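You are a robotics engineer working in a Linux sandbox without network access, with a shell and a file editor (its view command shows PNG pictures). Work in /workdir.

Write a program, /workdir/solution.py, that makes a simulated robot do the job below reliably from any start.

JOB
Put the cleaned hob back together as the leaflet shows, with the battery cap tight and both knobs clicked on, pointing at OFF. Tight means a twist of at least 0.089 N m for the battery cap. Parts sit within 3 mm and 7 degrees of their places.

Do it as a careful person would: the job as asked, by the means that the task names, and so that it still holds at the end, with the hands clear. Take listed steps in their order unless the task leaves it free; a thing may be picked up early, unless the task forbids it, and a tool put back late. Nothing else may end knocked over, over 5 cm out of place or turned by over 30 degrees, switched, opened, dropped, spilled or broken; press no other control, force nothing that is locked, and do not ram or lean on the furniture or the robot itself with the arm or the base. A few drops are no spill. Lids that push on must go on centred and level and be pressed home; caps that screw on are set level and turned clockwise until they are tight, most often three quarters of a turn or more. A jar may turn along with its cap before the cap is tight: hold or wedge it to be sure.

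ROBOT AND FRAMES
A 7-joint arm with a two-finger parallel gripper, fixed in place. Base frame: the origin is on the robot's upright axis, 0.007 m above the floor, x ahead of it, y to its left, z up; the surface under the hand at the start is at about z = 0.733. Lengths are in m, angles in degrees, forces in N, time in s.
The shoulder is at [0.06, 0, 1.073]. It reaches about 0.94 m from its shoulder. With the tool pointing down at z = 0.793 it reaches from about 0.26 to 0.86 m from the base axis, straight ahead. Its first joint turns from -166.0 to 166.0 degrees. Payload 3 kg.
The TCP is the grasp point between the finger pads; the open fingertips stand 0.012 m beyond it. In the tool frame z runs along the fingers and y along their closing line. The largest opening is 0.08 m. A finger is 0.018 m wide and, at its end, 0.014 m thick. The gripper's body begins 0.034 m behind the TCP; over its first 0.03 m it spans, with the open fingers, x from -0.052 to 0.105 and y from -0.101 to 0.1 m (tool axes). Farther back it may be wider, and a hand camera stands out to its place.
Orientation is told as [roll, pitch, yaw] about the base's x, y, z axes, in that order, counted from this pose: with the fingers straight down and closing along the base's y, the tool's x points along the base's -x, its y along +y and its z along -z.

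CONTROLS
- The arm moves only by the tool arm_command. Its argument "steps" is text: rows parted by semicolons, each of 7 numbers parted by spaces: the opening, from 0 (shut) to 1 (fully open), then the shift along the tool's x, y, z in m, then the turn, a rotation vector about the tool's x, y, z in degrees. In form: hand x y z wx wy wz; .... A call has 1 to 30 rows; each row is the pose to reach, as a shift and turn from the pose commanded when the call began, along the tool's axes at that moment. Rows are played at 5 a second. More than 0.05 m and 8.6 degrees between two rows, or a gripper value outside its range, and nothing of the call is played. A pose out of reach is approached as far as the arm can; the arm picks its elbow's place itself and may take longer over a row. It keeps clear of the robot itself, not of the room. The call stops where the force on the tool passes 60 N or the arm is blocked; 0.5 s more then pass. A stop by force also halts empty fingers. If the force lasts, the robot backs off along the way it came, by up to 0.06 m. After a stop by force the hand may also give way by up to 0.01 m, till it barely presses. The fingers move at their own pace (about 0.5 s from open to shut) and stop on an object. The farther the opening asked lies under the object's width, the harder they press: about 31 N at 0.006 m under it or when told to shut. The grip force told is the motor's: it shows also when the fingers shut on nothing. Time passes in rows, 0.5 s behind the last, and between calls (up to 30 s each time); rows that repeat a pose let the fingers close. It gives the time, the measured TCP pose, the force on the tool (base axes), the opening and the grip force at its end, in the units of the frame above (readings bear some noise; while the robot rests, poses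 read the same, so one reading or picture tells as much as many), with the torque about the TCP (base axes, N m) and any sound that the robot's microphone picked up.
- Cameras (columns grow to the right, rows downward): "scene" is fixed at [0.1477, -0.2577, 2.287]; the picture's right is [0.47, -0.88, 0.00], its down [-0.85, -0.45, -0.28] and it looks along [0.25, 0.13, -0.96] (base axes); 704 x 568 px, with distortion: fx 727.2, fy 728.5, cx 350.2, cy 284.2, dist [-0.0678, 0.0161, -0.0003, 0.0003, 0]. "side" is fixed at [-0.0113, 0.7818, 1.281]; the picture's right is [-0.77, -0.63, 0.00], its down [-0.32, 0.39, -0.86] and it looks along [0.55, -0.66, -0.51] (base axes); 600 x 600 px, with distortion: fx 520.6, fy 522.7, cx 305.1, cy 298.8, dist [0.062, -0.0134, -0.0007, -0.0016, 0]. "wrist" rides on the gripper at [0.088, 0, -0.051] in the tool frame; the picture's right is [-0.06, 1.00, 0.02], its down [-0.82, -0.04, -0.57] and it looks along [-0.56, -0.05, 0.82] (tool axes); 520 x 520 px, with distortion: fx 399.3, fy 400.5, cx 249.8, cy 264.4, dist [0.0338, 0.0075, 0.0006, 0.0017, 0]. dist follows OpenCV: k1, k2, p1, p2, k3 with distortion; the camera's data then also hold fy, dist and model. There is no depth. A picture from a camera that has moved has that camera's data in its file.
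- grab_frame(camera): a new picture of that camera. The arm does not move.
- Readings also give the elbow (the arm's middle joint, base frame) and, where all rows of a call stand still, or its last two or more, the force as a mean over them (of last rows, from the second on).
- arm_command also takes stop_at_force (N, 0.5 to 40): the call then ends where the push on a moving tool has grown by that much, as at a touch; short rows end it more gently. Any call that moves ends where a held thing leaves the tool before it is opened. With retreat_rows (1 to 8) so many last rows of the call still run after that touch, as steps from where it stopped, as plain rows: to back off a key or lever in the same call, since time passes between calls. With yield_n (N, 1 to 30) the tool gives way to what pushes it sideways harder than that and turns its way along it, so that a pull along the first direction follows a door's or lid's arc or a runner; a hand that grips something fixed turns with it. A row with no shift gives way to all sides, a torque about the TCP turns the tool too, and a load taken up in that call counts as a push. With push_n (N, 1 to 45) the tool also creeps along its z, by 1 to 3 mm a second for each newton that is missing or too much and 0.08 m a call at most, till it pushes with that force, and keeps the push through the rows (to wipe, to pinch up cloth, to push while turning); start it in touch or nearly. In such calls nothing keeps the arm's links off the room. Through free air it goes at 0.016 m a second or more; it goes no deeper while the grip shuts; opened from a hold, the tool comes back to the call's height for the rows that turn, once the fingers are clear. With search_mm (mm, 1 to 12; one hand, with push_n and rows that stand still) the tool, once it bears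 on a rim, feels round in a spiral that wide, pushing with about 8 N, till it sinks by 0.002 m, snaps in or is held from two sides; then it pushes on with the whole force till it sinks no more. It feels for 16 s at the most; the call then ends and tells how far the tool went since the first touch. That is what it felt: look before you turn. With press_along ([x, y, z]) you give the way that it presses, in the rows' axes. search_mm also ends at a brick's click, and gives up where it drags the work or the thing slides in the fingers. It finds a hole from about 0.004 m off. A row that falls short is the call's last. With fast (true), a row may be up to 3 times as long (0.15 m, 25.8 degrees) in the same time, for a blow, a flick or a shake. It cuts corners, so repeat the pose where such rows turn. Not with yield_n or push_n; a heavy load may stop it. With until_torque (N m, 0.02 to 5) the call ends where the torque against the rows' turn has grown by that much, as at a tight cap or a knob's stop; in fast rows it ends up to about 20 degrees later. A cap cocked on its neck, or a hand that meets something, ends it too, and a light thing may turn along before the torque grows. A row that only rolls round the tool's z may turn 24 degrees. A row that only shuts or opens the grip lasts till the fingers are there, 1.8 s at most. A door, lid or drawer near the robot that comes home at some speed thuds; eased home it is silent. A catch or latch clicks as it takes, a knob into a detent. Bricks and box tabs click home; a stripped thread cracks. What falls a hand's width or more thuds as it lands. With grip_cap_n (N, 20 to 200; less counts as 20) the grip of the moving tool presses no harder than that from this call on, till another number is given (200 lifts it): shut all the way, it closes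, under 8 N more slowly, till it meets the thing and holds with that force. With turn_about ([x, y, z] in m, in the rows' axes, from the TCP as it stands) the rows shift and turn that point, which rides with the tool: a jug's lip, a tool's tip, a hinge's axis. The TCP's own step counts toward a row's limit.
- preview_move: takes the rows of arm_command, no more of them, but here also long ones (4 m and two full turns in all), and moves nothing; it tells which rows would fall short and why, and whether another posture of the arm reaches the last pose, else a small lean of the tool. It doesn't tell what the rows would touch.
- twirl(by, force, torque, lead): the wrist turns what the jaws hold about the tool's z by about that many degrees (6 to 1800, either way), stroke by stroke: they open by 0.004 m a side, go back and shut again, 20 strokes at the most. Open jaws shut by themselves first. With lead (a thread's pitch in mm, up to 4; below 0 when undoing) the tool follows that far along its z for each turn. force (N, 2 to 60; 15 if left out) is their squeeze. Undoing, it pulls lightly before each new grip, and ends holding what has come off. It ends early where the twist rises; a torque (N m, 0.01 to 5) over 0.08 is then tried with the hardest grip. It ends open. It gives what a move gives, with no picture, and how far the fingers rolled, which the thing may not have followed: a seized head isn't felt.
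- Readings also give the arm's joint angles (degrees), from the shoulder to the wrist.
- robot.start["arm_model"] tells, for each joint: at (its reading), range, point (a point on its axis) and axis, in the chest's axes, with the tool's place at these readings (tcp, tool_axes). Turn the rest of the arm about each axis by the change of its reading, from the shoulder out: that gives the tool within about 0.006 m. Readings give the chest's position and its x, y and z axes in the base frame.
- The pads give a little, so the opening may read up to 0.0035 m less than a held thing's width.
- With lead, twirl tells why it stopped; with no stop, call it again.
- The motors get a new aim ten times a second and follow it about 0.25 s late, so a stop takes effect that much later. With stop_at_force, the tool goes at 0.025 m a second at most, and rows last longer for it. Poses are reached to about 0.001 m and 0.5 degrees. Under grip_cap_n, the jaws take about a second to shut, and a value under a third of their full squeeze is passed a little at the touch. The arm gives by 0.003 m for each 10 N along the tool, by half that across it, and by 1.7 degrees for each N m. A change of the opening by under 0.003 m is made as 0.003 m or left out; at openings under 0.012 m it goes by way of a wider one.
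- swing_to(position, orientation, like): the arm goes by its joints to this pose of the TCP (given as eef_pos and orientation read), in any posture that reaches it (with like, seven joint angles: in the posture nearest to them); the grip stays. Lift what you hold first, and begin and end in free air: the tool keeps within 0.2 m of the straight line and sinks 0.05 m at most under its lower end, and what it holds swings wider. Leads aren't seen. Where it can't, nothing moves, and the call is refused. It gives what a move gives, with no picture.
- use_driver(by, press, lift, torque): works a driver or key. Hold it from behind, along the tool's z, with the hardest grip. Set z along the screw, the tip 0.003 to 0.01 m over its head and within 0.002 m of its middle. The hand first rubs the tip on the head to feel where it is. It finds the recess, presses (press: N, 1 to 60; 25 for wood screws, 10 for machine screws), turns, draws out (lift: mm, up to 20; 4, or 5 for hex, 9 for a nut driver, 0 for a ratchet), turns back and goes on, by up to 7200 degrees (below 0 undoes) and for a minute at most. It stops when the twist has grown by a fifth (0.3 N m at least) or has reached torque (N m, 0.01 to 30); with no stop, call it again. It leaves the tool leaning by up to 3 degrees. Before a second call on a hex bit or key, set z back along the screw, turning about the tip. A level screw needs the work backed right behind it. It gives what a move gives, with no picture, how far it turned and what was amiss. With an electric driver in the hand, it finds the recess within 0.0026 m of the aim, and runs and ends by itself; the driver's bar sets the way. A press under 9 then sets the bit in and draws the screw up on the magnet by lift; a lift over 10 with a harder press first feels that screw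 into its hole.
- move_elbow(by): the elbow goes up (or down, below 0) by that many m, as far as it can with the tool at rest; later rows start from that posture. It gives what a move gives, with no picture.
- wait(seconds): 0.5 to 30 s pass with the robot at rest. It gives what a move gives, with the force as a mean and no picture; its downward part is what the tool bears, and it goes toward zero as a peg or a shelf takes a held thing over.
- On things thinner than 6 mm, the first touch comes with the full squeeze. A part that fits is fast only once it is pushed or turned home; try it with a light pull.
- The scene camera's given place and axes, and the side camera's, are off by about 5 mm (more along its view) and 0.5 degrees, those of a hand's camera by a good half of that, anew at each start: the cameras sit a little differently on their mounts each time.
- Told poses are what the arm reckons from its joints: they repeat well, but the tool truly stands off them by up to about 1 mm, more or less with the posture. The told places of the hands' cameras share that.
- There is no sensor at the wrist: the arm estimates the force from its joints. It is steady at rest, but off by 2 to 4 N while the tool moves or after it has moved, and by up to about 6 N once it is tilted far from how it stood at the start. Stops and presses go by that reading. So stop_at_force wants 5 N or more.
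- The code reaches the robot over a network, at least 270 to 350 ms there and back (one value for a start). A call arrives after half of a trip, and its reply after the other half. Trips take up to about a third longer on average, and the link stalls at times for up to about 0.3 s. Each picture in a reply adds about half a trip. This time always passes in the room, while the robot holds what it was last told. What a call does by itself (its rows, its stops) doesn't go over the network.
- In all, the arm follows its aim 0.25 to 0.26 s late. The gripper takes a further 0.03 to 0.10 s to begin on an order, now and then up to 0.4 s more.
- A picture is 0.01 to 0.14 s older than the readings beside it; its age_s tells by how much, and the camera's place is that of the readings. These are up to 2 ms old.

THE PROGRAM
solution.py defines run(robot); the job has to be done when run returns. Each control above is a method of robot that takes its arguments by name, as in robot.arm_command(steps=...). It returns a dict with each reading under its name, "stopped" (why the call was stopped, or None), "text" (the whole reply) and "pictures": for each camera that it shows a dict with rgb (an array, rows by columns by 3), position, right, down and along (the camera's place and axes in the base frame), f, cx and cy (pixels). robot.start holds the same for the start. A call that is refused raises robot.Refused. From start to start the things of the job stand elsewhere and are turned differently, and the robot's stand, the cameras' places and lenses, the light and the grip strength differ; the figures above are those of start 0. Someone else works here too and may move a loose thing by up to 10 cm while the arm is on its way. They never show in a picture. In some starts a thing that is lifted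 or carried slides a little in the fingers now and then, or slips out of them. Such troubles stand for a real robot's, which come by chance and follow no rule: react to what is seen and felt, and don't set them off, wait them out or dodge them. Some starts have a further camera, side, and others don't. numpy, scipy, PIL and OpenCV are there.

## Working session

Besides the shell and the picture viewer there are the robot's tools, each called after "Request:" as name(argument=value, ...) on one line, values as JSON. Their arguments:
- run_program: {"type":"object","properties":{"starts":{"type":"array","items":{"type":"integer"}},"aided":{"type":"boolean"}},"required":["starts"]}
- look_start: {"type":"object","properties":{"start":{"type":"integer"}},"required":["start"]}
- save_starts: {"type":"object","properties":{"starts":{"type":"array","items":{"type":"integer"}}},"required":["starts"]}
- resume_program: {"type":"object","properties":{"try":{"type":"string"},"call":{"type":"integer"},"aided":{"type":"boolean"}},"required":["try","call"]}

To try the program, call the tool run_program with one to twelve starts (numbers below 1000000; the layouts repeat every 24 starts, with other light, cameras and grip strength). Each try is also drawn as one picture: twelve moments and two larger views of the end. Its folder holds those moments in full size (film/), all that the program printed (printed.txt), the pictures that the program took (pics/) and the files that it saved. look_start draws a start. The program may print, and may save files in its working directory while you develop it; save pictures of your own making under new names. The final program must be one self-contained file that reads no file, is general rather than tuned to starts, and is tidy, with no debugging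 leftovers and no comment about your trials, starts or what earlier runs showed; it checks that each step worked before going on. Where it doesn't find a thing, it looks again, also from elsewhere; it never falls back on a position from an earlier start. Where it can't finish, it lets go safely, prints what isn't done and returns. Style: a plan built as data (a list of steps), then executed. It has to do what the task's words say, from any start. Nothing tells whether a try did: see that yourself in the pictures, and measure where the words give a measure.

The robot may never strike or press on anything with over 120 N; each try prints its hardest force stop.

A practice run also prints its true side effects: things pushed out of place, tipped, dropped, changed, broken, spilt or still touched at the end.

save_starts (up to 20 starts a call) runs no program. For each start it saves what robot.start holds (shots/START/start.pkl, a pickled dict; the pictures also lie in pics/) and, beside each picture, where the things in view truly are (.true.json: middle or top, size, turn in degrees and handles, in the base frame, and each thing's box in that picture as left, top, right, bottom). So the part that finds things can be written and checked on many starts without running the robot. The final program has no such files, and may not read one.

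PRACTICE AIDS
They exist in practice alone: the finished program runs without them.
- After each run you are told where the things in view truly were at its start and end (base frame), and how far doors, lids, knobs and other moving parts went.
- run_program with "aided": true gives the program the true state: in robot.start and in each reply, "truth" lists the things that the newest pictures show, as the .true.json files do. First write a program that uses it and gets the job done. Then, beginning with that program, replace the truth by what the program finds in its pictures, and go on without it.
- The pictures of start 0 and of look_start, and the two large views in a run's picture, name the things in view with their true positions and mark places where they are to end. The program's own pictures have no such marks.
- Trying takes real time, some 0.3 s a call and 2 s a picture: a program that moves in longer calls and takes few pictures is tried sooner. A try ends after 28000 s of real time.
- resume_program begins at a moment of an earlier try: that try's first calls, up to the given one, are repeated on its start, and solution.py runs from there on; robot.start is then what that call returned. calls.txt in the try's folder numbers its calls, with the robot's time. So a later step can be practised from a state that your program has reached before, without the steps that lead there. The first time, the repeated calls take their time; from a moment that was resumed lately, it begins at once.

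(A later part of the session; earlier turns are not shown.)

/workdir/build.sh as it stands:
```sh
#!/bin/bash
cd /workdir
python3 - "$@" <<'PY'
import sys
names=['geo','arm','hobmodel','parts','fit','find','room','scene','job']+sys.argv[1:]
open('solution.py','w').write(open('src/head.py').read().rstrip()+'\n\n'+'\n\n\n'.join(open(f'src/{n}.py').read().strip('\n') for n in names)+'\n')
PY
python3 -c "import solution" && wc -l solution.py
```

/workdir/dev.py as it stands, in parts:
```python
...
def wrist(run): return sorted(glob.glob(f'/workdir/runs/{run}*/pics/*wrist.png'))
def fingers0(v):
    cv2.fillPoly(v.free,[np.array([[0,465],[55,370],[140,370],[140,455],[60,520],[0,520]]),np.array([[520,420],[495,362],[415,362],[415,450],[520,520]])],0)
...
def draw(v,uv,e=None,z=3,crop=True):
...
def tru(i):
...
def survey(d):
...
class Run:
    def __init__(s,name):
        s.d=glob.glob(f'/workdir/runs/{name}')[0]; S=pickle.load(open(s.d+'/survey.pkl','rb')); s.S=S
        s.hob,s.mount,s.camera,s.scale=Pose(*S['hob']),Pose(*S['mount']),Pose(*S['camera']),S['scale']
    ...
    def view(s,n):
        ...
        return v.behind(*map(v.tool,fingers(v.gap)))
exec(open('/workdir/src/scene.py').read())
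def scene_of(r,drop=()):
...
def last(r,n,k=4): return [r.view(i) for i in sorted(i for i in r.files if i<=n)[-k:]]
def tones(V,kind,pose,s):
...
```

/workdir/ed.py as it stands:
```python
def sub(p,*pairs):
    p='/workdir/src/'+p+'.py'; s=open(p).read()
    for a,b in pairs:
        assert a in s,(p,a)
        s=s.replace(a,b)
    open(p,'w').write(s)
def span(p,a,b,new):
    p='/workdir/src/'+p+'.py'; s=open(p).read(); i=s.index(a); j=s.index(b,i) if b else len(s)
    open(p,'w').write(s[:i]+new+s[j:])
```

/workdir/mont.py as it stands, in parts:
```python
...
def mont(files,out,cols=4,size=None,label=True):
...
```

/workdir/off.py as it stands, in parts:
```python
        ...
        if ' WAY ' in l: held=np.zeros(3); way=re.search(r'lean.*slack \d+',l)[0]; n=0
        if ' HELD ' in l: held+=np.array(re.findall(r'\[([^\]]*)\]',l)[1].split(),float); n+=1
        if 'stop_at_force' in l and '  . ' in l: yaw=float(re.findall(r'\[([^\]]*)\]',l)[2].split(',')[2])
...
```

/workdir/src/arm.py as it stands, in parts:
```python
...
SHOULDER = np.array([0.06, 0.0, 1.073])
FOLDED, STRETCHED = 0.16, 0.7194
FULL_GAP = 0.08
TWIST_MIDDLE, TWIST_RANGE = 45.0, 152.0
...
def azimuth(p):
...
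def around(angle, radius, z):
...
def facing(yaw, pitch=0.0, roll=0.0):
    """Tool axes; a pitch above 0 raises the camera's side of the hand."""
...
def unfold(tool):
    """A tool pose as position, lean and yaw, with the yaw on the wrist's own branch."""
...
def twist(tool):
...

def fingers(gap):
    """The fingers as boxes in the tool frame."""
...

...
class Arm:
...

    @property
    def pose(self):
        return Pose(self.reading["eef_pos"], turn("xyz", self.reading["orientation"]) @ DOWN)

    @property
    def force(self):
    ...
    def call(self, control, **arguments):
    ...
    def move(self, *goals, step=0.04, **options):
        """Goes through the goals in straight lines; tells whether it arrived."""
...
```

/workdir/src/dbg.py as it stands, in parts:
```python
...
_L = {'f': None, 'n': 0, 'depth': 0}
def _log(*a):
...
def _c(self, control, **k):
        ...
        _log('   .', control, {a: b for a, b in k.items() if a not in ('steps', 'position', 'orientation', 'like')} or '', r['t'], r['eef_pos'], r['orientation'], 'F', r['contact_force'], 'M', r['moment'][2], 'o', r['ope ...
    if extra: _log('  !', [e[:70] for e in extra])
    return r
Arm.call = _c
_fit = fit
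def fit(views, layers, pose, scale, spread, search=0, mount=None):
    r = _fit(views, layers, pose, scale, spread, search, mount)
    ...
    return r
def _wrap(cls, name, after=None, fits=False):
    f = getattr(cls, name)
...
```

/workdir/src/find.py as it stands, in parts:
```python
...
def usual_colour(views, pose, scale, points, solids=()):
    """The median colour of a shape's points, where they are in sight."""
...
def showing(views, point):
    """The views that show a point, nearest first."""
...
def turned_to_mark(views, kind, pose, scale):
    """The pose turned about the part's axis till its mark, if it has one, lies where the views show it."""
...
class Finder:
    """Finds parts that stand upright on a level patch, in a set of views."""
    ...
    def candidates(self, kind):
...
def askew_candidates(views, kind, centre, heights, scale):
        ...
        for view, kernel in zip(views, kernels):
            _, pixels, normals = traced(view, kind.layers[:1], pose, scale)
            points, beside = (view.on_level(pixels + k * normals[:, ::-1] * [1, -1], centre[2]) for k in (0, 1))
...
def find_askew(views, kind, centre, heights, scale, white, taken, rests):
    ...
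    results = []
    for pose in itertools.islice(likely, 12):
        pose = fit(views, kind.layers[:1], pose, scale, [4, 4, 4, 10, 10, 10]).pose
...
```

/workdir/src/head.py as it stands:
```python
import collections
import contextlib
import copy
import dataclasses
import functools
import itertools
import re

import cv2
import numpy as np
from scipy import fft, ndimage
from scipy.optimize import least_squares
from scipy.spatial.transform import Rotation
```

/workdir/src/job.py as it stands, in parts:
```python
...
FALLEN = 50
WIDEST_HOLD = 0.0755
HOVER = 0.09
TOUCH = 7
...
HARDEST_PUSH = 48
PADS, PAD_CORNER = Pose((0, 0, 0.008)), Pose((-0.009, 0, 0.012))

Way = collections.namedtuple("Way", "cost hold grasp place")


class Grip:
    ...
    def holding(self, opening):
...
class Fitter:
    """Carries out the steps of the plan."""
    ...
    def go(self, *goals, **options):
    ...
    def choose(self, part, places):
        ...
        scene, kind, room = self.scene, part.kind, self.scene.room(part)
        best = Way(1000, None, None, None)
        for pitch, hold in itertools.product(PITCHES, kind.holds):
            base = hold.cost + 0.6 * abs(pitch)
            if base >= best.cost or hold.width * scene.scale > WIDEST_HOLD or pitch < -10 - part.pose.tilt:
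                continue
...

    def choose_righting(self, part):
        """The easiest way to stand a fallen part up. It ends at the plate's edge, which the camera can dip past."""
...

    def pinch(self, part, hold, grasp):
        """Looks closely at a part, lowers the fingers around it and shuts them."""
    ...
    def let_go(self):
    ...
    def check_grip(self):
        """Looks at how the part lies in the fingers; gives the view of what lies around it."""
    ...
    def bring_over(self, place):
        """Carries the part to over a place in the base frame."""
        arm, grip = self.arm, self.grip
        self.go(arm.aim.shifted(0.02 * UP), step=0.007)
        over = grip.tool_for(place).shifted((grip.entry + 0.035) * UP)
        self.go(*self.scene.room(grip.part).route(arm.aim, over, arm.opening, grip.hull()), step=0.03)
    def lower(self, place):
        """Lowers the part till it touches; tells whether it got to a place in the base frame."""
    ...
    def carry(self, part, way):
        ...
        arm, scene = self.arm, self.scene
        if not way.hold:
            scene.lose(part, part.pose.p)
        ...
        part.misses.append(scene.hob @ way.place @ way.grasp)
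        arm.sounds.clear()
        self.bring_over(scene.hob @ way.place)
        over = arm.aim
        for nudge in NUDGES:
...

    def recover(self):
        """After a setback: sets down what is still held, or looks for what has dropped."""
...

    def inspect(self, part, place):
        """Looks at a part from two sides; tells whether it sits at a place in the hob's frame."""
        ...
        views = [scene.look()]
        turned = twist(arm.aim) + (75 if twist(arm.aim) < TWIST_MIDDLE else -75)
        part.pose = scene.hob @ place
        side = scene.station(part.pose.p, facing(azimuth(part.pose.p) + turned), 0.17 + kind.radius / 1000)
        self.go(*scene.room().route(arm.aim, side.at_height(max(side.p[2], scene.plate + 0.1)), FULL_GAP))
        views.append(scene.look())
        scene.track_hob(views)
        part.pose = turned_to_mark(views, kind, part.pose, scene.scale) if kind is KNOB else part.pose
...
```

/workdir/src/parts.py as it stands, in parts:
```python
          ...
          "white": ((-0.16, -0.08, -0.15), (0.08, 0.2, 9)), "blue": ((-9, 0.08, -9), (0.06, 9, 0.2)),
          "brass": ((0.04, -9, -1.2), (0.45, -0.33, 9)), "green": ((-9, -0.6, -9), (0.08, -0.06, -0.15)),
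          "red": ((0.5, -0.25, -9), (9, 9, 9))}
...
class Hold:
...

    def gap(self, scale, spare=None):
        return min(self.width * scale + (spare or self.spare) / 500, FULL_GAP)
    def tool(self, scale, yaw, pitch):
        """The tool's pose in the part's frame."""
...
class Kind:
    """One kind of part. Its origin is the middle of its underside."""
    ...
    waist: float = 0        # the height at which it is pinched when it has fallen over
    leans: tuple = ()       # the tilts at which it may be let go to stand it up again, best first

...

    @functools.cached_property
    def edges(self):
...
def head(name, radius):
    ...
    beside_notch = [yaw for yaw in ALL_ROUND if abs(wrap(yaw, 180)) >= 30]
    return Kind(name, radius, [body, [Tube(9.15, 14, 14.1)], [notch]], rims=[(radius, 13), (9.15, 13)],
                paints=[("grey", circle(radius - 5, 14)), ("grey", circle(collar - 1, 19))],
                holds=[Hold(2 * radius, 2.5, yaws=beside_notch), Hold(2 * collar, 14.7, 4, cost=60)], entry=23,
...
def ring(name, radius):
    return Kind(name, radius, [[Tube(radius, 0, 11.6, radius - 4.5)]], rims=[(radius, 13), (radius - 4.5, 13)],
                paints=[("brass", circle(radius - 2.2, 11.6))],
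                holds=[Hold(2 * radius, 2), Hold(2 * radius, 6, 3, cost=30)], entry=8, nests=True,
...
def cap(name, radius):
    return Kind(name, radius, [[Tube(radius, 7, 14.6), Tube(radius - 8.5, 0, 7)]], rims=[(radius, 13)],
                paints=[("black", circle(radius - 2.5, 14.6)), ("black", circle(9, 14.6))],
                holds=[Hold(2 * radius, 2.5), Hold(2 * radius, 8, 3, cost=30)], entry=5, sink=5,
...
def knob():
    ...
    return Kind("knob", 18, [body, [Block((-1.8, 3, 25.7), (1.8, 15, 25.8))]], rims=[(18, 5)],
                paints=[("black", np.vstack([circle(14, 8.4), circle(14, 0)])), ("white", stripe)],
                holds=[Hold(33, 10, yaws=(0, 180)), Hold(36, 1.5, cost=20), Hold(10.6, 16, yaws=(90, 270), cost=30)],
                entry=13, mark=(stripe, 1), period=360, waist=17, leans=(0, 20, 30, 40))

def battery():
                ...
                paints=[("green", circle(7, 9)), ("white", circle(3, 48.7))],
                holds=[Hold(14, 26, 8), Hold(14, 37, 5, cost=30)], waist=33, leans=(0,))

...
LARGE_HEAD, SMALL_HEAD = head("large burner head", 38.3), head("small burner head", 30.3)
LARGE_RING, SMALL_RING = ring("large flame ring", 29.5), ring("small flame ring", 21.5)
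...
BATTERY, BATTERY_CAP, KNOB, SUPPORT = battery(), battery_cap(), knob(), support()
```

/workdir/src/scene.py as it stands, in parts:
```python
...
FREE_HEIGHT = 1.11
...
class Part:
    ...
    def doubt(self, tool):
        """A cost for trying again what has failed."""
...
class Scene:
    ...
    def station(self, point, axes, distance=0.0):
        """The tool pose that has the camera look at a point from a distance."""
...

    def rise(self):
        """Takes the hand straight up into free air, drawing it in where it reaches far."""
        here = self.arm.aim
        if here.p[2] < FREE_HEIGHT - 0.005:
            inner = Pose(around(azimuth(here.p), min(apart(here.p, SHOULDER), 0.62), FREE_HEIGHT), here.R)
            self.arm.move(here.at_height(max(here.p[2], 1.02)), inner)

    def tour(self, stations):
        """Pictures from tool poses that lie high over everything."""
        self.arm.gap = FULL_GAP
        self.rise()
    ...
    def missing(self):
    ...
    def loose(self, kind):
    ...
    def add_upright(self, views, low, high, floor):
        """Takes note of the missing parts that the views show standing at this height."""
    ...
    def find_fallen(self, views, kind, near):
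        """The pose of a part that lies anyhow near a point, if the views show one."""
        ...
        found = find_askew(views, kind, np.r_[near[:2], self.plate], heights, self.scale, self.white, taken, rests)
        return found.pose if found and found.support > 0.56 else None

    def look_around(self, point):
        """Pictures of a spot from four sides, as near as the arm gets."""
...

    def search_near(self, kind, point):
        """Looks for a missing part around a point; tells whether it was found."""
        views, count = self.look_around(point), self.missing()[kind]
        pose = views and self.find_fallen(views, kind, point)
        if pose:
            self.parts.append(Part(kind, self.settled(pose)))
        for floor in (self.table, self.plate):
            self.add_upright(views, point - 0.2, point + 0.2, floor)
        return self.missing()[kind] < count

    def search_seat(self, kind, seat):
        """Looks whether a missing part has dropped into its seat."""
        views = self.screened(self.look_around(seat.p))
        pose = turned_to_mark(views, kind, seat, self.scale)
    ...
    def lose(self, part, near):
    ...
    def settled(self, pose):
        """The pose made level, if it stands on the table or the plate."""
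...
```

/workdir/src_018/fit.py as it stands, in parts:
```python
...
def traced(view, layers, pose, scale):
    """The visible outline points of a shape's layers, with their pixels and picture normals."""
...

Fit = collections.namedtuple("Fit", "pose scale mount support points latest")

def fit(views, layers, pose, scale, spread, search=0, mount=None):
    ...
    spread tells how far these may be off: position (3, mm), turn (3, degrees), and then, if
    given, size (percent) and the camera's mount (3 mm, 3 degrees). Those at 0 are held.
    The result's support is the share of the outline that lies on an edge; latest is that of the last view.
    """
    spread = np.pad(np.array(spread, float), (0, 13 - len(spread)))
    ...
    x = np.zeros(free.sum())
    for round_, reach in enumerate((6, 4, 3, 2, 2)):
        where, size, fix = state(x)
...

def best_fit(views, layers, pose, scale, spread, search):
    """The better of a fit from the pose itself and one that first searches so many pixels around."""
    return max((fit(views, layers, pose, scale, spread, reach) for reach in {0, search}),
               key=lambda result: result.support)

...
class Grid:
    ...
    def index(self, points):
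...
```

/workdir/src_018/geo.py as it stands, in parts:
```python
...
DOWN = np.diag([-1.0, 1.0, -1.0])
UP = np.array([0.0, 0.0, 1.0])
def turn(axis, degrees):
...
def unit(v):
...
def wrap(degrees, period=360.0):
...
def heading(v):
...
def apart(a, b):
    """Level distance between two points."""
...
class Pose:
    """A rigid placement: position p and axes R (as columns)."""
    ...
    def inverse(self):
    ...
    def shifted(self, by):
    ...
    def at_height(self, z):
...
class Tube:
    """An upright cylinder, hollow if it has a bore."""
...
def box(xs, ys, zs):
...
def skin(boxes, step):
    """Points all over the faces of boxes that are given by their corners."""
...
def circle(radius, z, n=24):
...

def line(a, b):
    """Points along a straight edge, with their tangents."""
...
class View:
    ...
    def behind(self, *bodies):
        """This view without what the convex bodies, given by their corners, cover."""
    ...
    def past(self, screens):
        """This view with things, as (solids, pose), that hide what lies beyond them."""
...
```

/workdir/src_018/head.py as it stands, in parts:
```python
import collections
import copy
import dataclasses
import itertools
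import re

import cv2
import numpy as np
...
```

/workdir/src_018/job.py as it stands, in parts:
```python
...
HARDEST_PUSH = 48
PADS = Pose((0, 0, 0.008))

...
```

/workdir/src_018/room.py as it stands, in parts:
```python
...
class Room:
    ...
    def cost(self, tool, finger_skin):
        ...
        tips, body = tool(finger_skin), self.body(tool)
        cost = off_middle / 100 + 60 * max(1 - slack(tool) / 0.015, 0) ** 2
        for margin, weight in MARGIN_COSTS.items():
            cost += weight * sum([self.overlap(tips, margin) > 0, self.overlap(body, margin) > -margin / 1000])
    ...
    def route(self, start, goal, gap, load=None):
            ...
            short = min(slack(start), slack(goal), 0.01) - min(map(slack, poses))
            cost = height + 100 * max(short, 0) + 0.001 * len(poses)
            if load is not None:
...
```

```bash
cd /workdir && cat > e.py <<'E'
from ed import *
sub('arm',('''def fingers(gap):''','''def cramped(tool):
    """Whether the arm, with its elbow on top, has to fold up or wring its wrist to get to this tool pose."""
    x, _, z = tool.R.T
    to_wrist = wrist(tool) - SHOULDER
    for _ in range(4):
        span = np.linalg.norm(to_wrist)
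        dip = np.arccos(min((span ** 2 + 0.0476) / (0.7856 * span), 1)) + 0.212 - np.arcsin(to_wrist[2] / span)
        ahead = unit(to_wrist * [1, 1, 0])
        forearm, over_forearm = np.cos(dip) * ahead - np.sin(dip) * UP, np.sin(dip) * ahead + np.cos(dip) * UP
        link = unit(forearm - z * (forearm @ z))
        to_wrist = 0.3 * to_wrist + 0.7 * (tool.p - 0.207 * z - 0.088 * link - SHOULDER)
    last_joint = twist(tool) + wrap(heading([-x @ link, np.cross(link, x) @ z]) - twist(tool))
    return span < 0.225 or forearm @ z > 0.95 or link @ over_forearm < -0.1 or abs(last_joint - TWIST_MIDDLE) > 158


def fingers(gap):'''))
E
python3 e.py; cat > t.py <<'E'
from dev import *
import inspect
src=open('src/arm.py').read(); f=src[src.index('def cramped'):src.index('def fingers')]
exec(f.replace('def cramped','def post').replace('    return span <','    return round(span,3),round(np.degrees(np.arccos(link@over_forearm))),round(np.degrees(np.arccos(forearm@z))),-round(last_joint)\n    return span <'))
rows=[]
for d in glob.glob('runs/01[89]*/log.txt'):
    for l in open(d):
        if '   . ' in l and ' J ' in l:
            g=re.findall(r'\[([^\]]*)\]',l); p,o,J=(np.array(eval(x)) for x in (g[1],g[2],g[-1])); T=Pose(p,turn('xyz',o)@DOWN)
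            if 180-T.tilt>19 and p[2]<1: rows.append((T,J))
print(len(rows),sum(cramped(T) for T,J in rows))
for T,J in rows[::25]+[r for r in rows if cramped(r[0])][::5]: print(round(apart(T.p,SHOULDER),2),round(T.p[2],2),round(180-T.tilt),round(twist(T)),J[2:],*post(T),cramped(T))
for name in sorted(glob.glob('runs/01[5-9]_*')):
    if not os.path.exists(name+'/survey.pkl'): continue
    r=Run(name[5:]); s=scene_of(r); p=s.loose(BATTERY)[0]; V=showing([r.view(k) for k in r.files if 2<k<=52],p.pose.p)[:4]; print(name,tones(V,BATTERY,p.pose,s))
E
python3 t.py; sed -n 1,30p t3.py; ls -d runs/00[5-9]* runs/010* | sed 's/_.*//' | uniq -c
```

```text
502 160
0.42 0.97 20 168 [ -22  162  -32   20 -144] 0.274 22 18 -157 True
0.67 0.95 52 179 [  33  109 -138    8  -56] 0.564 178 1 -2 True
0.77 0.95 52 179 [  40   93 -112   13  -94] 0.635 13 4 -167 True
0.57 0.95 52 179 [  46  129 -160   11  -29] 0.46 170 10 -3 True
0.45 0.94 52 74 [ -4 128 -43  78 -34] 0.457 81 78 -34 False
0.71 0.89 20 141 [ -10  104   29   26 -164] 0.56 29 24 -156 False
0.42 0.94 52 0 [ 22 111  -5  99   6] 0.534 99 99 0 True
0.49 0.95 37 53 [ 56 124 -47  75 -14] 0.47 72 67 -22 False
0.68 0.77 68 90 [-20  75 -47  75 -46] 0.661 87 84 -42 False
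0.65 0.91 40 36 [-15  58  -9 102 -33] 0.693 102 103 -28 True
0.68 0.77 45 -90 [21 85 32 55 55] 0.634 74 63 47 False
0.31 0.85 57 41 [ -86  170   98   22 -167] 0.225 99 53 -160 True
0.69 0.94 52 -80 [26 76 30 79 60] 0.658 88 87 53 False
0.31 0.83 50 46 [   9  170  110   46 -168] 0.24 104 46 -168 True
0.31 0.83 30 46 [   3  168  106   22 -147] 0.249 104 22 -147 True
0.7 0.78 41 -72 [21 68 19 71 53] 0.676 79 76 45 False
0.87 0.84 35 180 [  -5   59   11   19 -187] 0.69 19 18 -182 False
0.42 0.89 30 49 [-34 136 -16  59 -32] 0.42 63 60 -27 False
0.55 0.83 83 -90 [  2 104  67  92  27] 0.566 91 94 27 False
0.39 0.78 25 -73 [-15 146  50  37  24] 0.364 54 34 27 False
0.54 0.94 80 -52 [ 10 128  83  78 -28] 0.46 89 81 -28 False
0.42 0.97 20 168 [ -22  162  -32   20 -144] 0.274 22 18 -157 True
0.67 0.95 52 179 [  34  110 -137    8  -58] 0.563 177 1 -3 True
0.67 0.95 52 179 [  33  109 -138    8  -57] 0.564 179 1 0 True
0.77 0.95 52 179 [  33   91 -109    9  -94] 0.638 6 5 -176 True
0.57 0.95 52 179 [  46  129 -160   11  -29] 0.46 170 10 -3 True
0.59 0.99 52 180 [  80  131 -127   24  -86] 0.492 177 3 -359 True
0.42 0.94 52 0 [ 22 111  -5  99   6] 0.534 99 99 0 True
0.41 0.97 20 169 [ -65  158  -69   40 -120] 0.27 21 17 -158 True
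0.88 0.95 52 179 [  50   62  -90   21 -132] 0.676 22 3 -202 True
0.87 0.79 40 168 [   7   52  -41   17 -138] 0.701 33 15 -143 True
0.65 0.88 40 36 [-15  59  -8  99 -32] 0.692 100 100 -28 True
0.65 0.91 40 36 [-15  58  -9 102 -33] 0.693 102 103 -28 True
0.87 0.76 35 177 [  -5   48    4   18 -177] 0.708 18 17 -172 True
0.49 0.97 20 170 [ -14  150  -17   17 -156] 0.344 21 17 -159 True
0.31 0.88 57 41 [ -70  174   92   22 -156] 0.211 96 51 -152 True
0.31 0.85 57 41 [ -86  170   98   22 -167] 0.225 99 53 -160 True
0.42 0.94 52 0 [ 49 111 -14 101  16] 0.534 99 99 0 True
0.66 0.94 52 180 [  39  111 -141   10  -57] 0.554 176 4 -360 True
0.31 0.83 50 46 [  10  170  110   46 -168] 0.237 104 46 -168 True
0.31 0.86 50 46 [  10  173  104   45 -157] 0.219 100 43 -157 True
0.31 0.83 50 46 [   9  170  110   46 -168] 0.24 104 46 -168 True
0.3 0.83 50 46 [   8  170  109   45 -166] 0.235 103 45 -167 True
0.31 0.81 50 47 [   7  169  111   46 -171] 0.244 104 47 -171 True
0.31 0.83 30 46 [   3  168  106   22 -147] 0.249 104 22 -147 True
0.31 0.99 30 46 [ -58  150  156  -33 -209] 0.19 53 38 -82 True
0.32 0.89 55 45 [ 118  174   90   23 -154] 0.213 95 49 -152 True
0.31 0.91 55 45 [  98  165  112  -21 -190] 0.205 93 48 -146 True
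0.71 0.94 52 180 [  -6  118   -7  -23 -172] 0.529 164 16 -1 True
0.87 0.81 35 180 [  46   50  -70   30 -153] 0.697 17 17 -180 True
0.33 0.87 49 43 [  10  171  107   42 -154] 0.232 102 40 -154 True
0.37 0.85 43 59 [ 34 165 -62 -32 -36] 0.285 108 33 -170 True
0.35 0.83 51 52 [ 37 168 -56 -32 -54] 0.27 107 45 -176 True
runs/015_start0 [('green', -0.07, -0.29, -0.37), ('white', -0.02, -0.0, 0.61)]
runs/016_start120 [('green', -0.1, -0.2, -0.07), ('white', 0.02, 0.04, 0.62)]
runs/016_start121 [('green', -0.21, -0.35, -0.65), ('white', -0.01, -0.05, 0.37)]
runs/018_start121 [('green', -0.23, -0.35, -0.6), ('white', -0.03, -0.05, 0.42)]
runs/018_start122 [('green', -0.05, -0.3, -0.48), ('white', -0.03, 0.04, 0.28)]
runs/018_start123 [('green', -0.04, -0.27, -0.68), ('white', -0.0, -0.0, 0.37)]
runs/018_start124 [('green', -0.07, -0.29, -0.72), ('white', -0.04, -0.03, 0.33)]
runs/019_start120 [('green', -0.16, -0.24, -0.06), ('white', 0.02, 0.04, 0.63)]
runs/019_start122 [('green', -0.02, -0.29, -0.49), ('white', -0.03, 0.03, 0.28)]
runs/019_start124 [('green', -0.06, -0.28, -0.73), ('white', -0.03, -0.02, 0.32)]
runs/019_start5 [('green', -0.08, -0.39, -0.34), ('white', -0.06, 0.05, 0.53)]
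from dev import *
TN={'battery':'spark battery','knob':'gas knob'}
S=collections.defaultdict(list)
for d in sorted(glob.glob('runs/01[01]_*')):
    V,hob,s,i=survey(d); tz=hob.p[2]-70*s; t0=time.time()
    white=usual_colour(V[15:],hob,s,box(range(-200,201,50),(-130,-70,0,90),(0,)))
    V=[v.behind(hob(box((-220,220),(-145,145),(-70,0))*s)) for v in V]
    F=Finder(V,(-.1,-.85),(1.05,.9),tz,s,white); o=[]
    for k in KINDS:
        T=[t for t in tru(i) if t['name']==TN.get(k.name,k.name)]; R=F.find(k)
        for t in T:
            m=[r for r in R if apart(r.pose.p,t['centre'])<.008]
            if not m: o.append('MISS '+k.name); continue
            if apart(m[0].pose.p,t["centre"])>.003: print(i,k.name); mont([draw(v,traced(v,k.layers,m[0].pose,s)[1]) for v in showing(V,m[0].pose.p)[:4]],"v/bad.png",4,350)
            R=[r for r in R if r is not m[0]]; S[k.name].append([m[0].support,apart(m[0].pose.p,t['centre'])*1e3,abs(wrap(m[0].pose.yaw-t['yaw'],k.period)) if k.period else 0])
        for r in R: o.append('%s %.2f (%s)'%(k.name,r.support,','.join(t['name'] for t in tru(i) if apart(r.pose.p,t['centre'])<.03) or r.pose.p[:2].round(2)))
    print(i,'%.1fs'%(time.time()-t0),o)
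for k in S: print(k.ljust(32),np.min(S[k],0).round(2),np.max(S[k],0).round(2))
      1 runs/005
      1 runs/007
      1 runs/008
      1 runs/009
      4 runs/010
```

```bash
cd /workdir && cat > e.py <<'E'
from ed import *
span('arm','def cramped','def fingers','''def cramped(tool):
    """Whether the arm, with its elbow on top, has to fold up or wring its wrist to lean the tool like this."""
    x, _, z = tool.R.T
    if z[2] < -0.95:
        return False
    to_wrist = wrist(tool) - SHOULDER
    span = np.linalg.norm(to_wrist)
    bend = np.arccos(min((span ** 2 + FOREARM ** 2 - UPPER_ARM ** 2) / (2 * span * FOREARM), 1))
    dip = np.degrees(bend - np.arcsin(to_wrist[2] / span)) + FOREARM_KINK
    forearm, _, over_forearm = turn("yz", [dip, heading(to_wrist)]).T
    link = unit(forearm - z * (forearm @ z))
    last_joint = twist(tool) + wrap(heading([-x @ link, np.cross(link, x) @ z]) - twist(tool))
    return span < 0.225 or z @ over_forearm > -0.2 or abs(last_joint - TWIST_MIDDLE) > TWIST_RANGE


''')
sub('arm',('FOLDED, STRETCHED =','UPPER_ARM, FOREARM, FOREARM_KINK = 0.3266, 0.3928, 12.1\nFOLDED, STRETCHED ='),('0.16, 0.7194','0.16, UPPER_ARM + FOREARM'))
sub('room',('/ 0.015, 0) ** 2\n','/ 0.015, 0) ** 2 + 150 * cramped(tool)\n'),
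('+ 0.001 * len(poses)','+ 0.001 * len(poses) + 0.01 * sum(map(cramped, poses))'))
sub('parts',('(0.08, -0.06, -0.15)','(0.04, -0.13, 0.3)'),
('''[body, [Tube(9.15, 14, 14.1)], [notch]], rims=[(radius, 13), (9.15, 13)],
                paints=[("grey", circle(radius - 5, 14)), ("grey", circle(collar - 1, 19))],''',
'''[body, [Tube(9.15, 14, 14.1)], [Tube(9.15, -0.1, 0)], [notch]],
                rims=[(radius, 13), (9.15, 13)],
                paints=[("grey", circles(radius - 5, 0, 14)), ("grey", circle(collar - 1, 19))],'''),
('("brass", circle(radius - 2.2, 11.6))','("brass", circles(radius - 2.2, 0, 11.6))'),
('("black", circle(radius - 2.5, 14.6))','("black", circles(radius - 2.5, 7, 14.6))'),
('np.vstack([circle(14, 8.4), circle(14, 0)])','circles(14, 0, 8.4)'),
('waist=17, leans=(0, 20, 30, 40)','waist=7, leans=(0, 20, 30, 40, 126)'),
('leans=(0,))','leans=(0, 90))'),
("the tilts at which it may be let go to stand it up again, best first","the tilts at which it may then be let go, best first; from 90 on it stays lying"))
sub('geo',('''def line(a, b)''','''def circles(radius, *heights):
    return np.vstack([circle(radius, z) for z in heights])


def line(a, b)'''))
span('scene','    def rise(self','    def tour','''    def rise(self):
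        """Takes the hand up into free air, upright and at an easy distance."""
        arm, here = self.arm, self.arm.aim
        if here.p[2] < FREE_HEIGHT - 0.005:
            radius = apart(here.p, SHOULDER)
            free = Pose(around(azimuth(here.p), np.clip(radius, 0.33, 0.62), FREE_HEIGHT), facing(unfold(here)[5]))
            if not arm.move(*[here.at_height(max(here.p[2], 1.0))] * (radius > 0.62), free) and arm.aim.p[2] < 1.0:
                raise Setback("the hand doesn't get clear")

''')
span('scene','    def search_near','    def search_seat','''    def search_near(self, kind, point):
        """Looks for a missing part around a point; tells whether it was found."""
        views, count = self.look_around(point), self.missing()[kind]
        for centre in [point, *(point + circle(0.15, 0, 6 * (kind.radius < 40)))]:
            pose = views and self.find_fallen(views, kind, centre)
            if pose:
                self.parts.append(Part(kind, self.settled(pose)))
                break
        for floor in (self.table, self.plate):
            self.add_upright(views, point - 0.2, point + 0.2, floor)
        return self.missing()[kind] < count

''')
sub('scene',('found.support > 0.56 else None','found.support > 0.6 else None'))
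span('job','    def choose_righting','    def pinch','''    def across(self, room, kind, pose, yaw, pitch):
        """The tool pose that pinches a fallen part at its waist, as deep as the ground allows, and its cost."""
        tips = skin(fingers(kind.holds[0].gap(self.scene.scale)), 0.003)
        lowest_tip = Pose((-0.009 * np.clip(pitch / 40, -1, 1), 0, 0.012))
        tool = Pose(pose(kind.waist * self.scene.scale * UP) - 0.01 * UP, facing(yaw, pitch)) @ lowest_tip.inverse()
        tool = tool.shifted(np.clip(room.overlap(tool(tips), 0) + 0.001, 0, 0.008) * UP)
        return tool, room.cost(tool, tips)

    def choose_righting(self, part):
        """The easiest way to stand a fallen part up, or else to lay it where that can be done next.

        It ends at the plate's edge, which the camera can dip past.
        """
        scene, kind, room = self.scene, part.kind, self.scene.room(part)
        hold, tilt, best = kind.holds[0], part.pose.tilt, NO_WAY
        tips = skin(fingers(hold.gap(scene.scale, 3)), 0.003)
        yaws = heading(part.pose.R[:, 2]) + np.arange(0, 360, 20 if tilt > 170 else 180)
        for pitch, yaw in itertools.product((50, 40, 30, 15, 0), yaws if hold.fits(scene.scale) else []):
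            tool, cost = self.across(room, kind, part.pose, yaw, pitch)
            grasp = part.pose.inverse() @ tool
            toward_top = yaw if tilt > 170 else yaws[0]
            for (rank, lean), spare, turned in itertools.product(enumerate(kind.leans), SPARE_PLACES, range(0, 360, 15)):
                axes = turn("zyz", [-toward_top, lean - tilt, turned]) @ part.pose.R
                place = Pose(np.array(spare) * scene.scale, axes) @ Pose(-kind.middle * scene.scale)
                dip = 180 - (place @ grasp).tilt
                total = cost + part.doubt(tool) + 10 * rank + 0.6 * dip + 80 * (lean >= 90)
                if total >= best.cost or dip > 61 or lean > tilt + 5:
                    continue
                lowest = min(place(kind.edges * scene.scale)[:, 2].min(), (place @ grasp)(tips)[:, 2].min() - 0.0005)
                place = place.shifted(-lowest * UP)
                arrival = scene.hob @ place @ grasp
                total += room.cost(arrival, tips) + part.doubt(arrival)
                if lean >= 90:
                    total += self.across(room, kind, scene.hob @ place, scene.hob.yaw + turned, 50)[1]
                if total < best.cost:
                    best = Way(total, hold, grasp, place)
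        return best

''')
sub('job',('PADS, PAD_CORNER = Pose((0, 0, 0.008)), Pose((-0.009, 0, 0.012))','PADS = Pose((0, 0, 0.008))'),
('"cost hold grasp place")\n','"cost hold grasp place")\nNO_WAY = Way(1000, None, None, None)\n'),
('        best = Way(1000, None, None, None)\n','        best = NO_WAY\n'),
('hold.width * scene.scale > WIDEST_HOLD or','not hold.fits(scene.scale) or'),
('WIDEST_HOLD = 0.0755\n',''),
('if not way.hold:','if way is NO_WAY:'),
('''        self.go(arm.aim.shifted(0.02 * UP), step=0.007)
        over = grip''','''        over = grip'''),
('''        arm.sounds.clear()
''','''        arm.sounds.clear()
        self.go(arm.aim.shifted(0.02 * UP), step=0.007)
'''),
('''        turned = twist(arm.aim) + (75 if twist(arm.aim) < TWIST_MIDDLE else -75)
        part.pose = scene.hob @ place
        side = scene.station(part.pose.p, facing(azimuth(part.pose.p) + turned), 0.17 + kind.radius / 1000)
        self.go(*scene''','''        part.pose = scene.hob @ place
        turns = [twist(arm.aim) + by for by in (-75, 75) if abs(twist(arm.aim) + by - TWIST_MIDDLE) < 130]
        side = max((scene.station(part.pose.p, facing(azimuth(part.pose.p) + turned), 0.17 + kind.radius / 1000)
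                    for turned in turns), key=slack)
        arm.move(*scene'''))
span('job','    def recover','    def inspect','''    def put_back(self):
        """Returns the held part to where it came from; tells whether it got there."""
        with contextlib.suppress(Setback):
            self.bring_over(self.grip.part.pose)
            self.check_grip()
            return self.lower(self.grip.part.pose)

    def recover(self):
        """After a setback: sets down what is still held, and looks for it unless it is back in its place."""
        arm, grip = self.arm, self.grip
        if not grip:
            arm.grip(arm.opening + 0.008)
            arm.move(arm.aim.shifted(0.05 * UP), step=0.01)
        elif grip.holding(arm.call("wait", seconds=1)["opening"]) and self.put_back():
            self.let_go()
        else:
            if grip.holding(arm.opening):
                arm.move(arm.aim.at_height(self.scene.table), step=0.0025, stop_at_force=TOUCH)
            beneath = (arm.pose @ grip.held).p
            self.let_go()
            self.scene.lose(grip.part, beneath)

''')
sub('parts',('''    def gap(self''','''    def fits(self, scale):
        return self.width * scale < FULL_GAP - 0.0045

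    def gap(self'''))
sub('dbg',("[e[:70] for e in extra]","[e[48:230] if 'out of reach' in e else e[:70] for e in extra], 'REACH' * ('out of reach' in t)"))
E
python3 e.py && ./build.sh dbg && sed -i "s/^exec(open('\/workdir\/src\/scene.py').read())/exec(open('\/workdir\/src\/scene.py').read()); exec(open('\/workdir\/src\/job.py').read())/" dev.py && cat > t.py <<'E'
from dev import *
np.set_printoptions(precision=1)
def fitter(s):
    f=Fitter.__new__(Fitter); f.scene=s; return f
for name,n,c,kind in (('019_start120',78,(.438,.562),BATTERY),('019_start120',568,(.704,.004),SMALL_HEAD),('019_start120',466,(.3,.36),BATTERY_CAP),('019_start124',178,(.81,.31),BATTERY),('019_start124',81,(.686,.262),BATTERY),('019_start124',373,(.686,.262),KNOB),('019_start124',224,(.686,.262),BATTERY_CAP),('019_start122',77,(.57,-.21),BATTERY),('019_start122',156,(.57,-.21),BATTERY_CAP),('019_start5',153,(.8245,-.1665),BATTERY),('019_start5',276,(.85,-.31),BATTERY_CAP)):
    r=Run(name); s=scene_of(r,[kind]); V=last(r,n); t=time.time()
    p=s.find_fallen(V,kind,np.array(c)); print(name,n,kind.name,p and (p.p*1e3,round(p.tilt),round(wrap(heading(p.R[:,2])-azimuth(p.p)))),round(time.time()-t),end=' ')
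    if p:
        part=Part(kind,p); t=time.time(); w=fitter(s).choose_righting(part)
        if w.hold:
            a,b=p@w.grasp,s.hob@w.place@w.grasp; print('cost %.0f lean %.0f>%.0f twist %.0f>%.0f tilt %.0f'%(w.cost,180-a.tilt,180-b.tilt,twist(a),twist(b),w.place.tilt),w.place.p/s.scale,round(time.time()-t),end='')
    print()
E
python3 t.py; python3 t3.py | tail -26
```

```text
1724 solution.py
019_start120 78 battery (array([455.5, 550.8, 739.4]), 89, 91) 4 cost 33 lean 40>49 twist 88>89 tilt 0 [ 168. -100.    0.] 0
019_start120 568 small burner head (array([703.8,  36. , 750.9]), 179, 135) 7 cost 108 lean 50>57 twist -65>133 tilt 73 [ 177.1 -100.    29.7] 1
019_start120 466 battery cap (array([301.6, 363.6, 747.7]), 91, -65) 5 
019_start124 178 battery None 2 
019_start124 81 battery (array([674.9, 290.3, 737.3]), 89, -90) 5 cost 40 lean 30>59 twist -88>77 tilt 0 [ 168. -100.    0.] 0
019_start124 373 knob (array([684.1, 303.2, 748.9]), 126, -73) 14 cost 61 lean 40>56 twist -72>77 tilt 30 [ 173.6 -103.2    9.3] 0
019_start124 224 battery cap (array([689.1, 256.6, 753.1]), 180, 12) 5 cost 146 lean 40>50 twist -68>91 tilt 90 [ 179.2 -102.9   15.3] 2
019_start122 77 battery (array([ 579.9, -186.9,  746.8]), 88, -91) 4 cost 34 lean 40>48 twist -88>67 tilt 0 [ 168. -100.    0.] 0
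019_start122 156 battery cap (array([ 531.9, -288.8,  763.3]), 179, 108) 5 cost 201 lean 50>39 twist 48>82 tilt 90 [ 165.1 -111.2   15.1] 1
019_start5 153 battery None 3 
019_start5 276 battery cap (array([ 878.7, -321. ,  759.8]), 92, -73) 5 
16 14.2s []
19 16.7s ['MISS large flame ring']
4 13.4s []
8 13.9s []
0 14.1s []
11 12.9s ['MISS large flame ring']
13 13.8s ['small burner head 0.58 ([1.03 0.39])']
2 16.8s []
20 14.6s ['MISS large flame ring']
21 16.3s []
22 13.5s []
7 13.8s []
wide-holed drip bowl             [0.71 0.38 0.  ] [0.92 1.56 0.  ]
narrow-holed drip bowl           [0.75 0.19 0.  ] [0.96 1.67 0.  ]
large burner head                [0.77 0.22 0.02] [0.93 1.73 0.94]
small burner head                [0.74 0.41 0.03] [0.89 1.55 1.  ]
large flame ring                 [0.75 0.22 0.  ] [0.98 1.45 0.  ]
small flame ring                 [0.75 0.22 0.  ] [0.97 1.47 0.  ]
large burner cap                 [0.88 0.24 0.  ] [1.   1.69 0.  ]
small burner cap                 [0.89 0.23 0.  ] [1.   1.59 0.  ]
battery                          [0.83 0.4  0.  ] [0.95 1.49 0.  ]
battery cap                      [0.85 0.35 0.  ] [1.   1.76 0.  ]
knob                             [0.88 0.07 0.  ] [0.99 1.77 2.99]
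pan support                      [0.98 0.14 0.04] [1.   1.36 0.5 ]
```

```bash
cd /workdir && cat > t.py <<'E'
from dev import *
import types
for d in ('runs/010_start19','runs/011_start11','runs/011_start20'):
    V,hob,s,i=survey(d); tz=hob.p[2]-70*s
    white=usual_colour(V[15:],hob,s,box(range(-200,201,50),(-130,-70,0,90),(0,)))
    V=[v.behind(hob(box((-220,220),(-145,145),(-70,0))*s)) for v in V]
    F=Finder(V,(-.1,-.85),(1.05,.9),tz,s,white); k=LARGE_RING; c=[t for t in tru(i) if t['name']==k.name][0]['centre']
    for n,p in enumerate(F.candidates(k)):
        if apart(p.p,c)<.02:
            W=showing(V,p.p)[:4]; g=usual_colour(W,p,s,circle(k.radius+12,0),k.solids)
            print(i,n,(p.p-c)[:2]*1e3,tones(W,k,p,types.SimpleNamespace(scale=s,white=white)),best_fit(W,k.layers,p,s,[2,2],6).support)
E
python3 t.py;  python3 -c "
from ed import *
sub('parts',('circles(radius - 2.2, 0, 11.6)','circle(radius - 2.2, 11.6)'))"; python3 t.py
```

```text
19 0 [-1.3264  0.6438] [('brass', 0.15, -0.65, 0.1)] 0.5451851851851852
11 0 [1.2132 0.3607] [('brass', 0.15, -0.54, 0.19)] 0.5332594235033259
20 0 [-4.4376  2.2787] [('brass', 0.15, -0.58, -0.06)] 0.5135453474676089
19 0 [-1.3264  0.6438] [('brass', 0.15, -0.65, 0.1)] 0.5451851851851852
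11 0 [1.2132 0.3607] [('brass', 0.15, -0.54, 0.19)] 0.5332594235033259
20 0 [-4.4376  2.2787] [('brass', 0.15, -0.58, -0.06)] 0.5135453474676089
```

```bash
cd /workdir && cat > t.py <<'E'
from dev import *
ims=[]
for d in ('runs/010_start19','runs/011_start11','runs/011_start20'):
    V,hob,s,i=survey(d); tz=hob.p[2]-70*s
    k=LARGE_RING; c=[t for t in tru(i) if t['name']==k.name][0]['centre']; p=Pose([*c[:2],tz])
    W=showing(V,p.p)[:4]
    f=best_fit(W,k.layers,p,s,[2,2],6); g=best_fit(W,k.layers,p,s,[2,2,2],6); print(i,c,tz,(f.pose.p-p.p)*1e3,f.support,(g.pose.p-p.p)*1e3,g.support,[round(fit([v],k.layers,f.pose,s,[2,2]).support,2) for v in W])
    ims+=[draw(v,traced(v,k.layers,f.pose,s)[1],z=5) for v in W]
mont(ims,'v/a.png',4,330)
E
python3 t.py
```

```text
19 [0.887, 0.155, 0.742] 0.7369951128893324 [-4.9796  2.1649  0.    ] 0.5451851851851852 [-3.1058  1.5159 -2.9339] 0.5481481481481482 [np.float64(0.57), np.float64(0.59), np.float64(0.5)]
11 [0.784, -0.2, 0.756] 0.7495871248629068 [-2.9556  3.526   0.    ] 0.5388026607538803 [ 3.3977 -0.1197 -8.5212] 0.5553097345132744 [np.float64(0.55), np.float64(0.55), np.float64(0.6), np.float64(0.63)]
20 [0.756, -0.373, 0.746] 0.7400857251046852 [-2.5027  4.5802  0.    ] 0.4343891402714932 [-1.7867  4.6713 -0.3599] 0.4276018099547511 [np.float64(0.57), np.float64(0.54), np.float64(0.1), np.float64(0.47)]
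```

View /workdir/v/a.png

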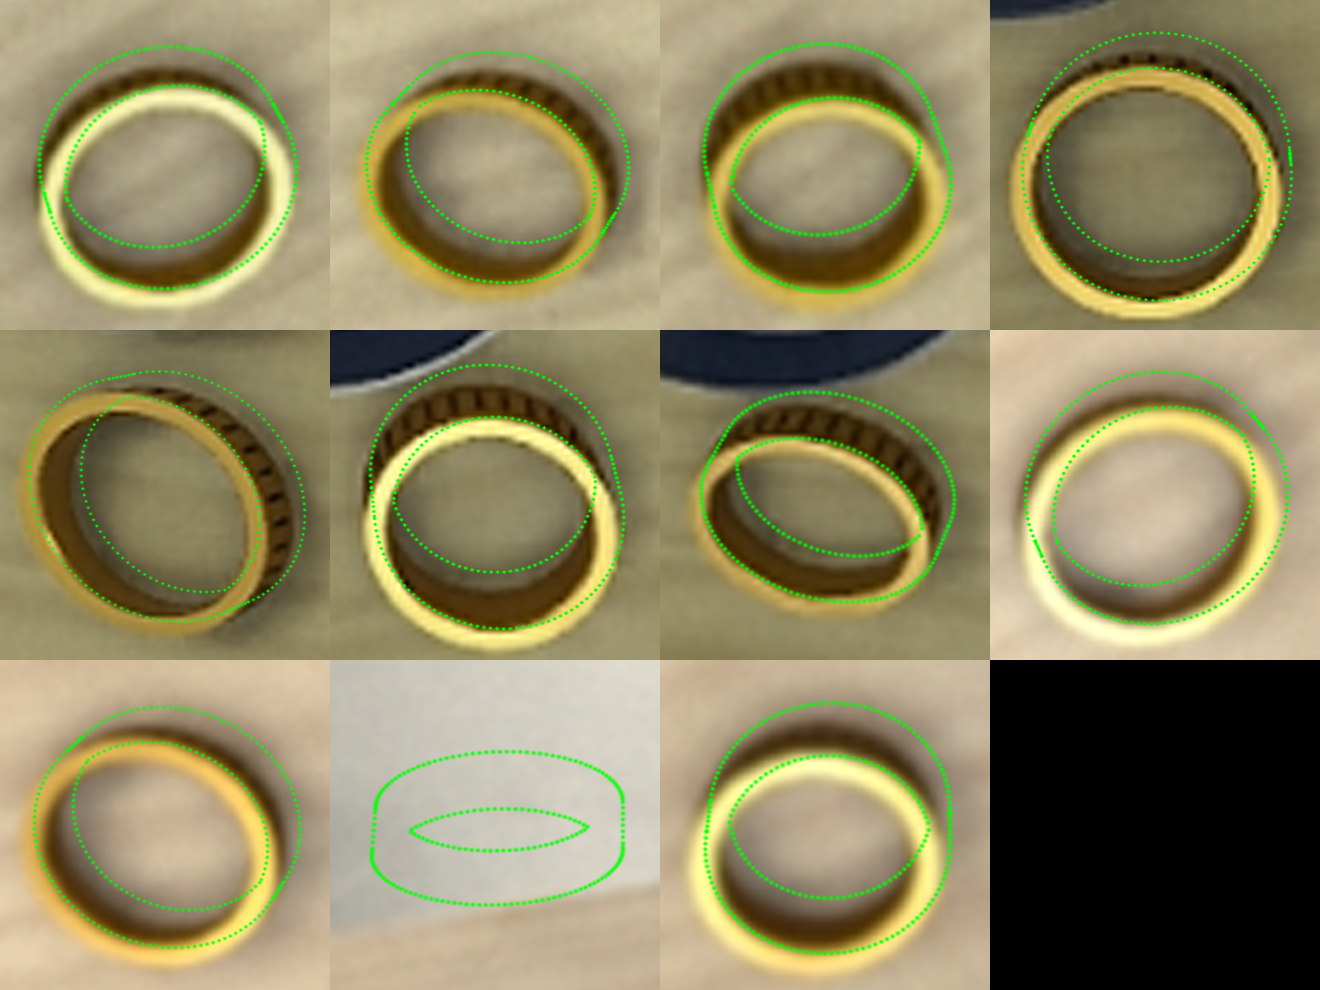

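```bash
cd /workdir && cat > e.py <<'E'
from ed import *
sub('parts',('''    return Kind(name, radius, [[Tube(radius, 0, 11.6, radius - 4.5)]], rims=[(radius, 13), (radius - 4.5, 13)],''',
'''    wall, top = (Tube(radius, z, 11.6, radius - 4.5) for z in (0, 11.5))
    return Kind(name, radius, [[wall], [top]], rims=[(radius, 13), (radius - 4.5, 13)],'''),
('''    @functools.cached_property''','''    @property
    def plain_layers(self):
        return self.layers[:1] if self.mark else self.layers

    @functools.cached_property'''))
sub('find',('kind.layers[:1]','kind.plain_layers'))
E
python3 e.py; python3 t3.py | tail -26
```

```text
16 14.4s []
19 large flame ring
19 17.0s []
4 13.5s []
8 14.2s []
0 14.6s []
11 12.9s []
13 14.1s ['small burner head 0.58 ([1.03 0.39])']
2 18.0s []
20 14.7s ['MISS large flame ring']
21 17.1s []
22 13.8s []
7 14.0s []
wide-holed drip bowl             [0.71 0.38 0.  ] [0.92 1.56 0.  ]
narrow-holed drip bowl           [0.75 0.19 0.  ] [0.96 1.67 0.  ]
large burner head                [0.77 0.22 0.02] [0.93 1.73 0.94]
small burner head                [0.74 0.41 0.03] [0.89 1.55 1.  ]
large flame ring                 [0.58 0.22 0.  ] [0.95 5.39 0.  ]
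small flame ring                 [0.8  0.11 0.  ] [0.96 1.45 0.  ]
large burner cap                 [0.88 0.24 0.  ] [1.   1.69 0.  ]
small burner cap                 [0.89 0.23 0.  ] [1.   1.59 0.  ]
battery                          [0.83 0.4  0.  ] [0.95 1.49 0.  ]
battery cap                      [0.85 0.35 0.  ] [1.   1.76 0.  ]
knob                             [0.88 0.07 0.  ] [0.99 1.77 2.99]
pan support                      [0.98 0.14 0.04] [1.   1.36 0.5 ]
```

```bash
cd /workdir && cat > e.py <<'E'
from ed import *
sub('fit',('search=0, mount=None):','search=0, mount=None, reaches=WIDE):'),('enumerate((6, 4, 3, 2, 2))','enumerate(reaches)'),
('Fit = collections','WIDE, NARROW = (6, 4, 3, 2, 2), (2, 2, 2)\n\nFit = collections'),
('''    """The better of a fit from the pose itself and one that first searches so many pixels around."""
    return max((fit(views, layers, pose, scale, spread, reach) for reach in {0, search}),
''','''    """The best of the fits from the pose itself and of those that first search so many pixels around."""
    return max((fit(views, layers, pose, scale, spread, pixels, reaches=reaches)
                for pixels in {0, search} for reaches in (WIDE, NARROW)),
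'''),
('''Those at 0 are held.
''','''Those at 0 are held.
    reaches tells for each round how many pixels from the outline an edge is looked for.
'''))
sub('find',('''        pose = fit(views, kind.plain_layers, pose, scale, [4, 4, 4, 10, 10, 10]).pose
        twins = [fit(views, kind.layers, turned_to_mark(views, kind, twin, scale), scale, [3, 3, 3, 6, 6, 6])''',
'''        pose = best_fit(views, kind.plain_layers, pose, scale, [4, 4, 4, 10, 10, 10]).pose
        twins = [best_fit(views, kind.layers, turned_to_mark(views, kind, twin, scale), scale, [3, 3, 3, 6, 6, 6])'''),
('islice(likely, 12)','islice(likely, 9)'))
sub('fit',('def best_fit(views, layers, pose, scale, spread, search):','def best_fit(views, layers, pose, scale, spread, search=0):'))
span('dbg','_fit = fit','def _wrap','''def _lf(f, when):
    def g(views, layers, pose, scale, spread, search=0, **k):
        r = f(views, layers, pose, scale, spread, search, **k)
        if _L['depth'] in when: _log('  fit', _L['depth'], len(views), 'search', search, 'd', (r.pose.p - pose.p) * 1e3, Rotation.from_matrix(r.pose.R @ pose.R.T).as_rotvec(degrees=True), 'sup %.2f/%.2f n %d' % (r.support, r.latest, r.points))
        return r
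    return g
fit, best_fit = _lf(fit, ['track_hob']), _lf(best_fit, ['measure', 'follow'])
''')
E
python3 e.py; python3 t3.py | tail -26
```

```text
16 20.0s []
19 24.1s []
4 18.7s []
8 20.3s []
0 20.5s []
11 18.5s []
13 20.0s ['small burner head 0.58 ([1.03 0.39])']
2 26.4s []
20 21.5s []
21 25.1s []
22 19.5s []
7 19.2s []
wide-holed drip bowl             [0.71 0.38 0.  ] [0.92 1.56 0.  ]
narrow-holed drip bowl           [0.75 0.19 0.  ] [0.96 1.67 0.  ]
large burner head                [0.77 0.22 0.02] [0.93 1.73 0.95]
small burner head                [0.74 0.41 0.03] [0.89 1.55 1.  ]
large flame ring                 [0.77 0.22 0.  ] [0.95 1.54 0.  ]
small flame ring                 [0.8  0.11 0.  ] [0.96 1.45 0.  ]
large burner cap                 [0.88 0.24 0.  ] [1.   1.69 0.  ]
small burner cap                 [0.89 0.23 0.  ] [1.   1.59 0.  ]
battery                          [0.83 0.4  0.  ] [0.95 1.49 0.  ]
battery cap                      [0.86 0.35 0.  ] [1.   1.76 0.  ]
knob                             [0.89 0.06 0.  ] [0.99 1.77 2.93]
pan support                      [0.98 0.14 0.04] [1.   1.36 0.5 ]
```

```bash
cd /workdir && ./build.sh dbg && python3 -m pyflakes solution.py 2>/dev/null | head
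```

```text
1735 solution.py
```

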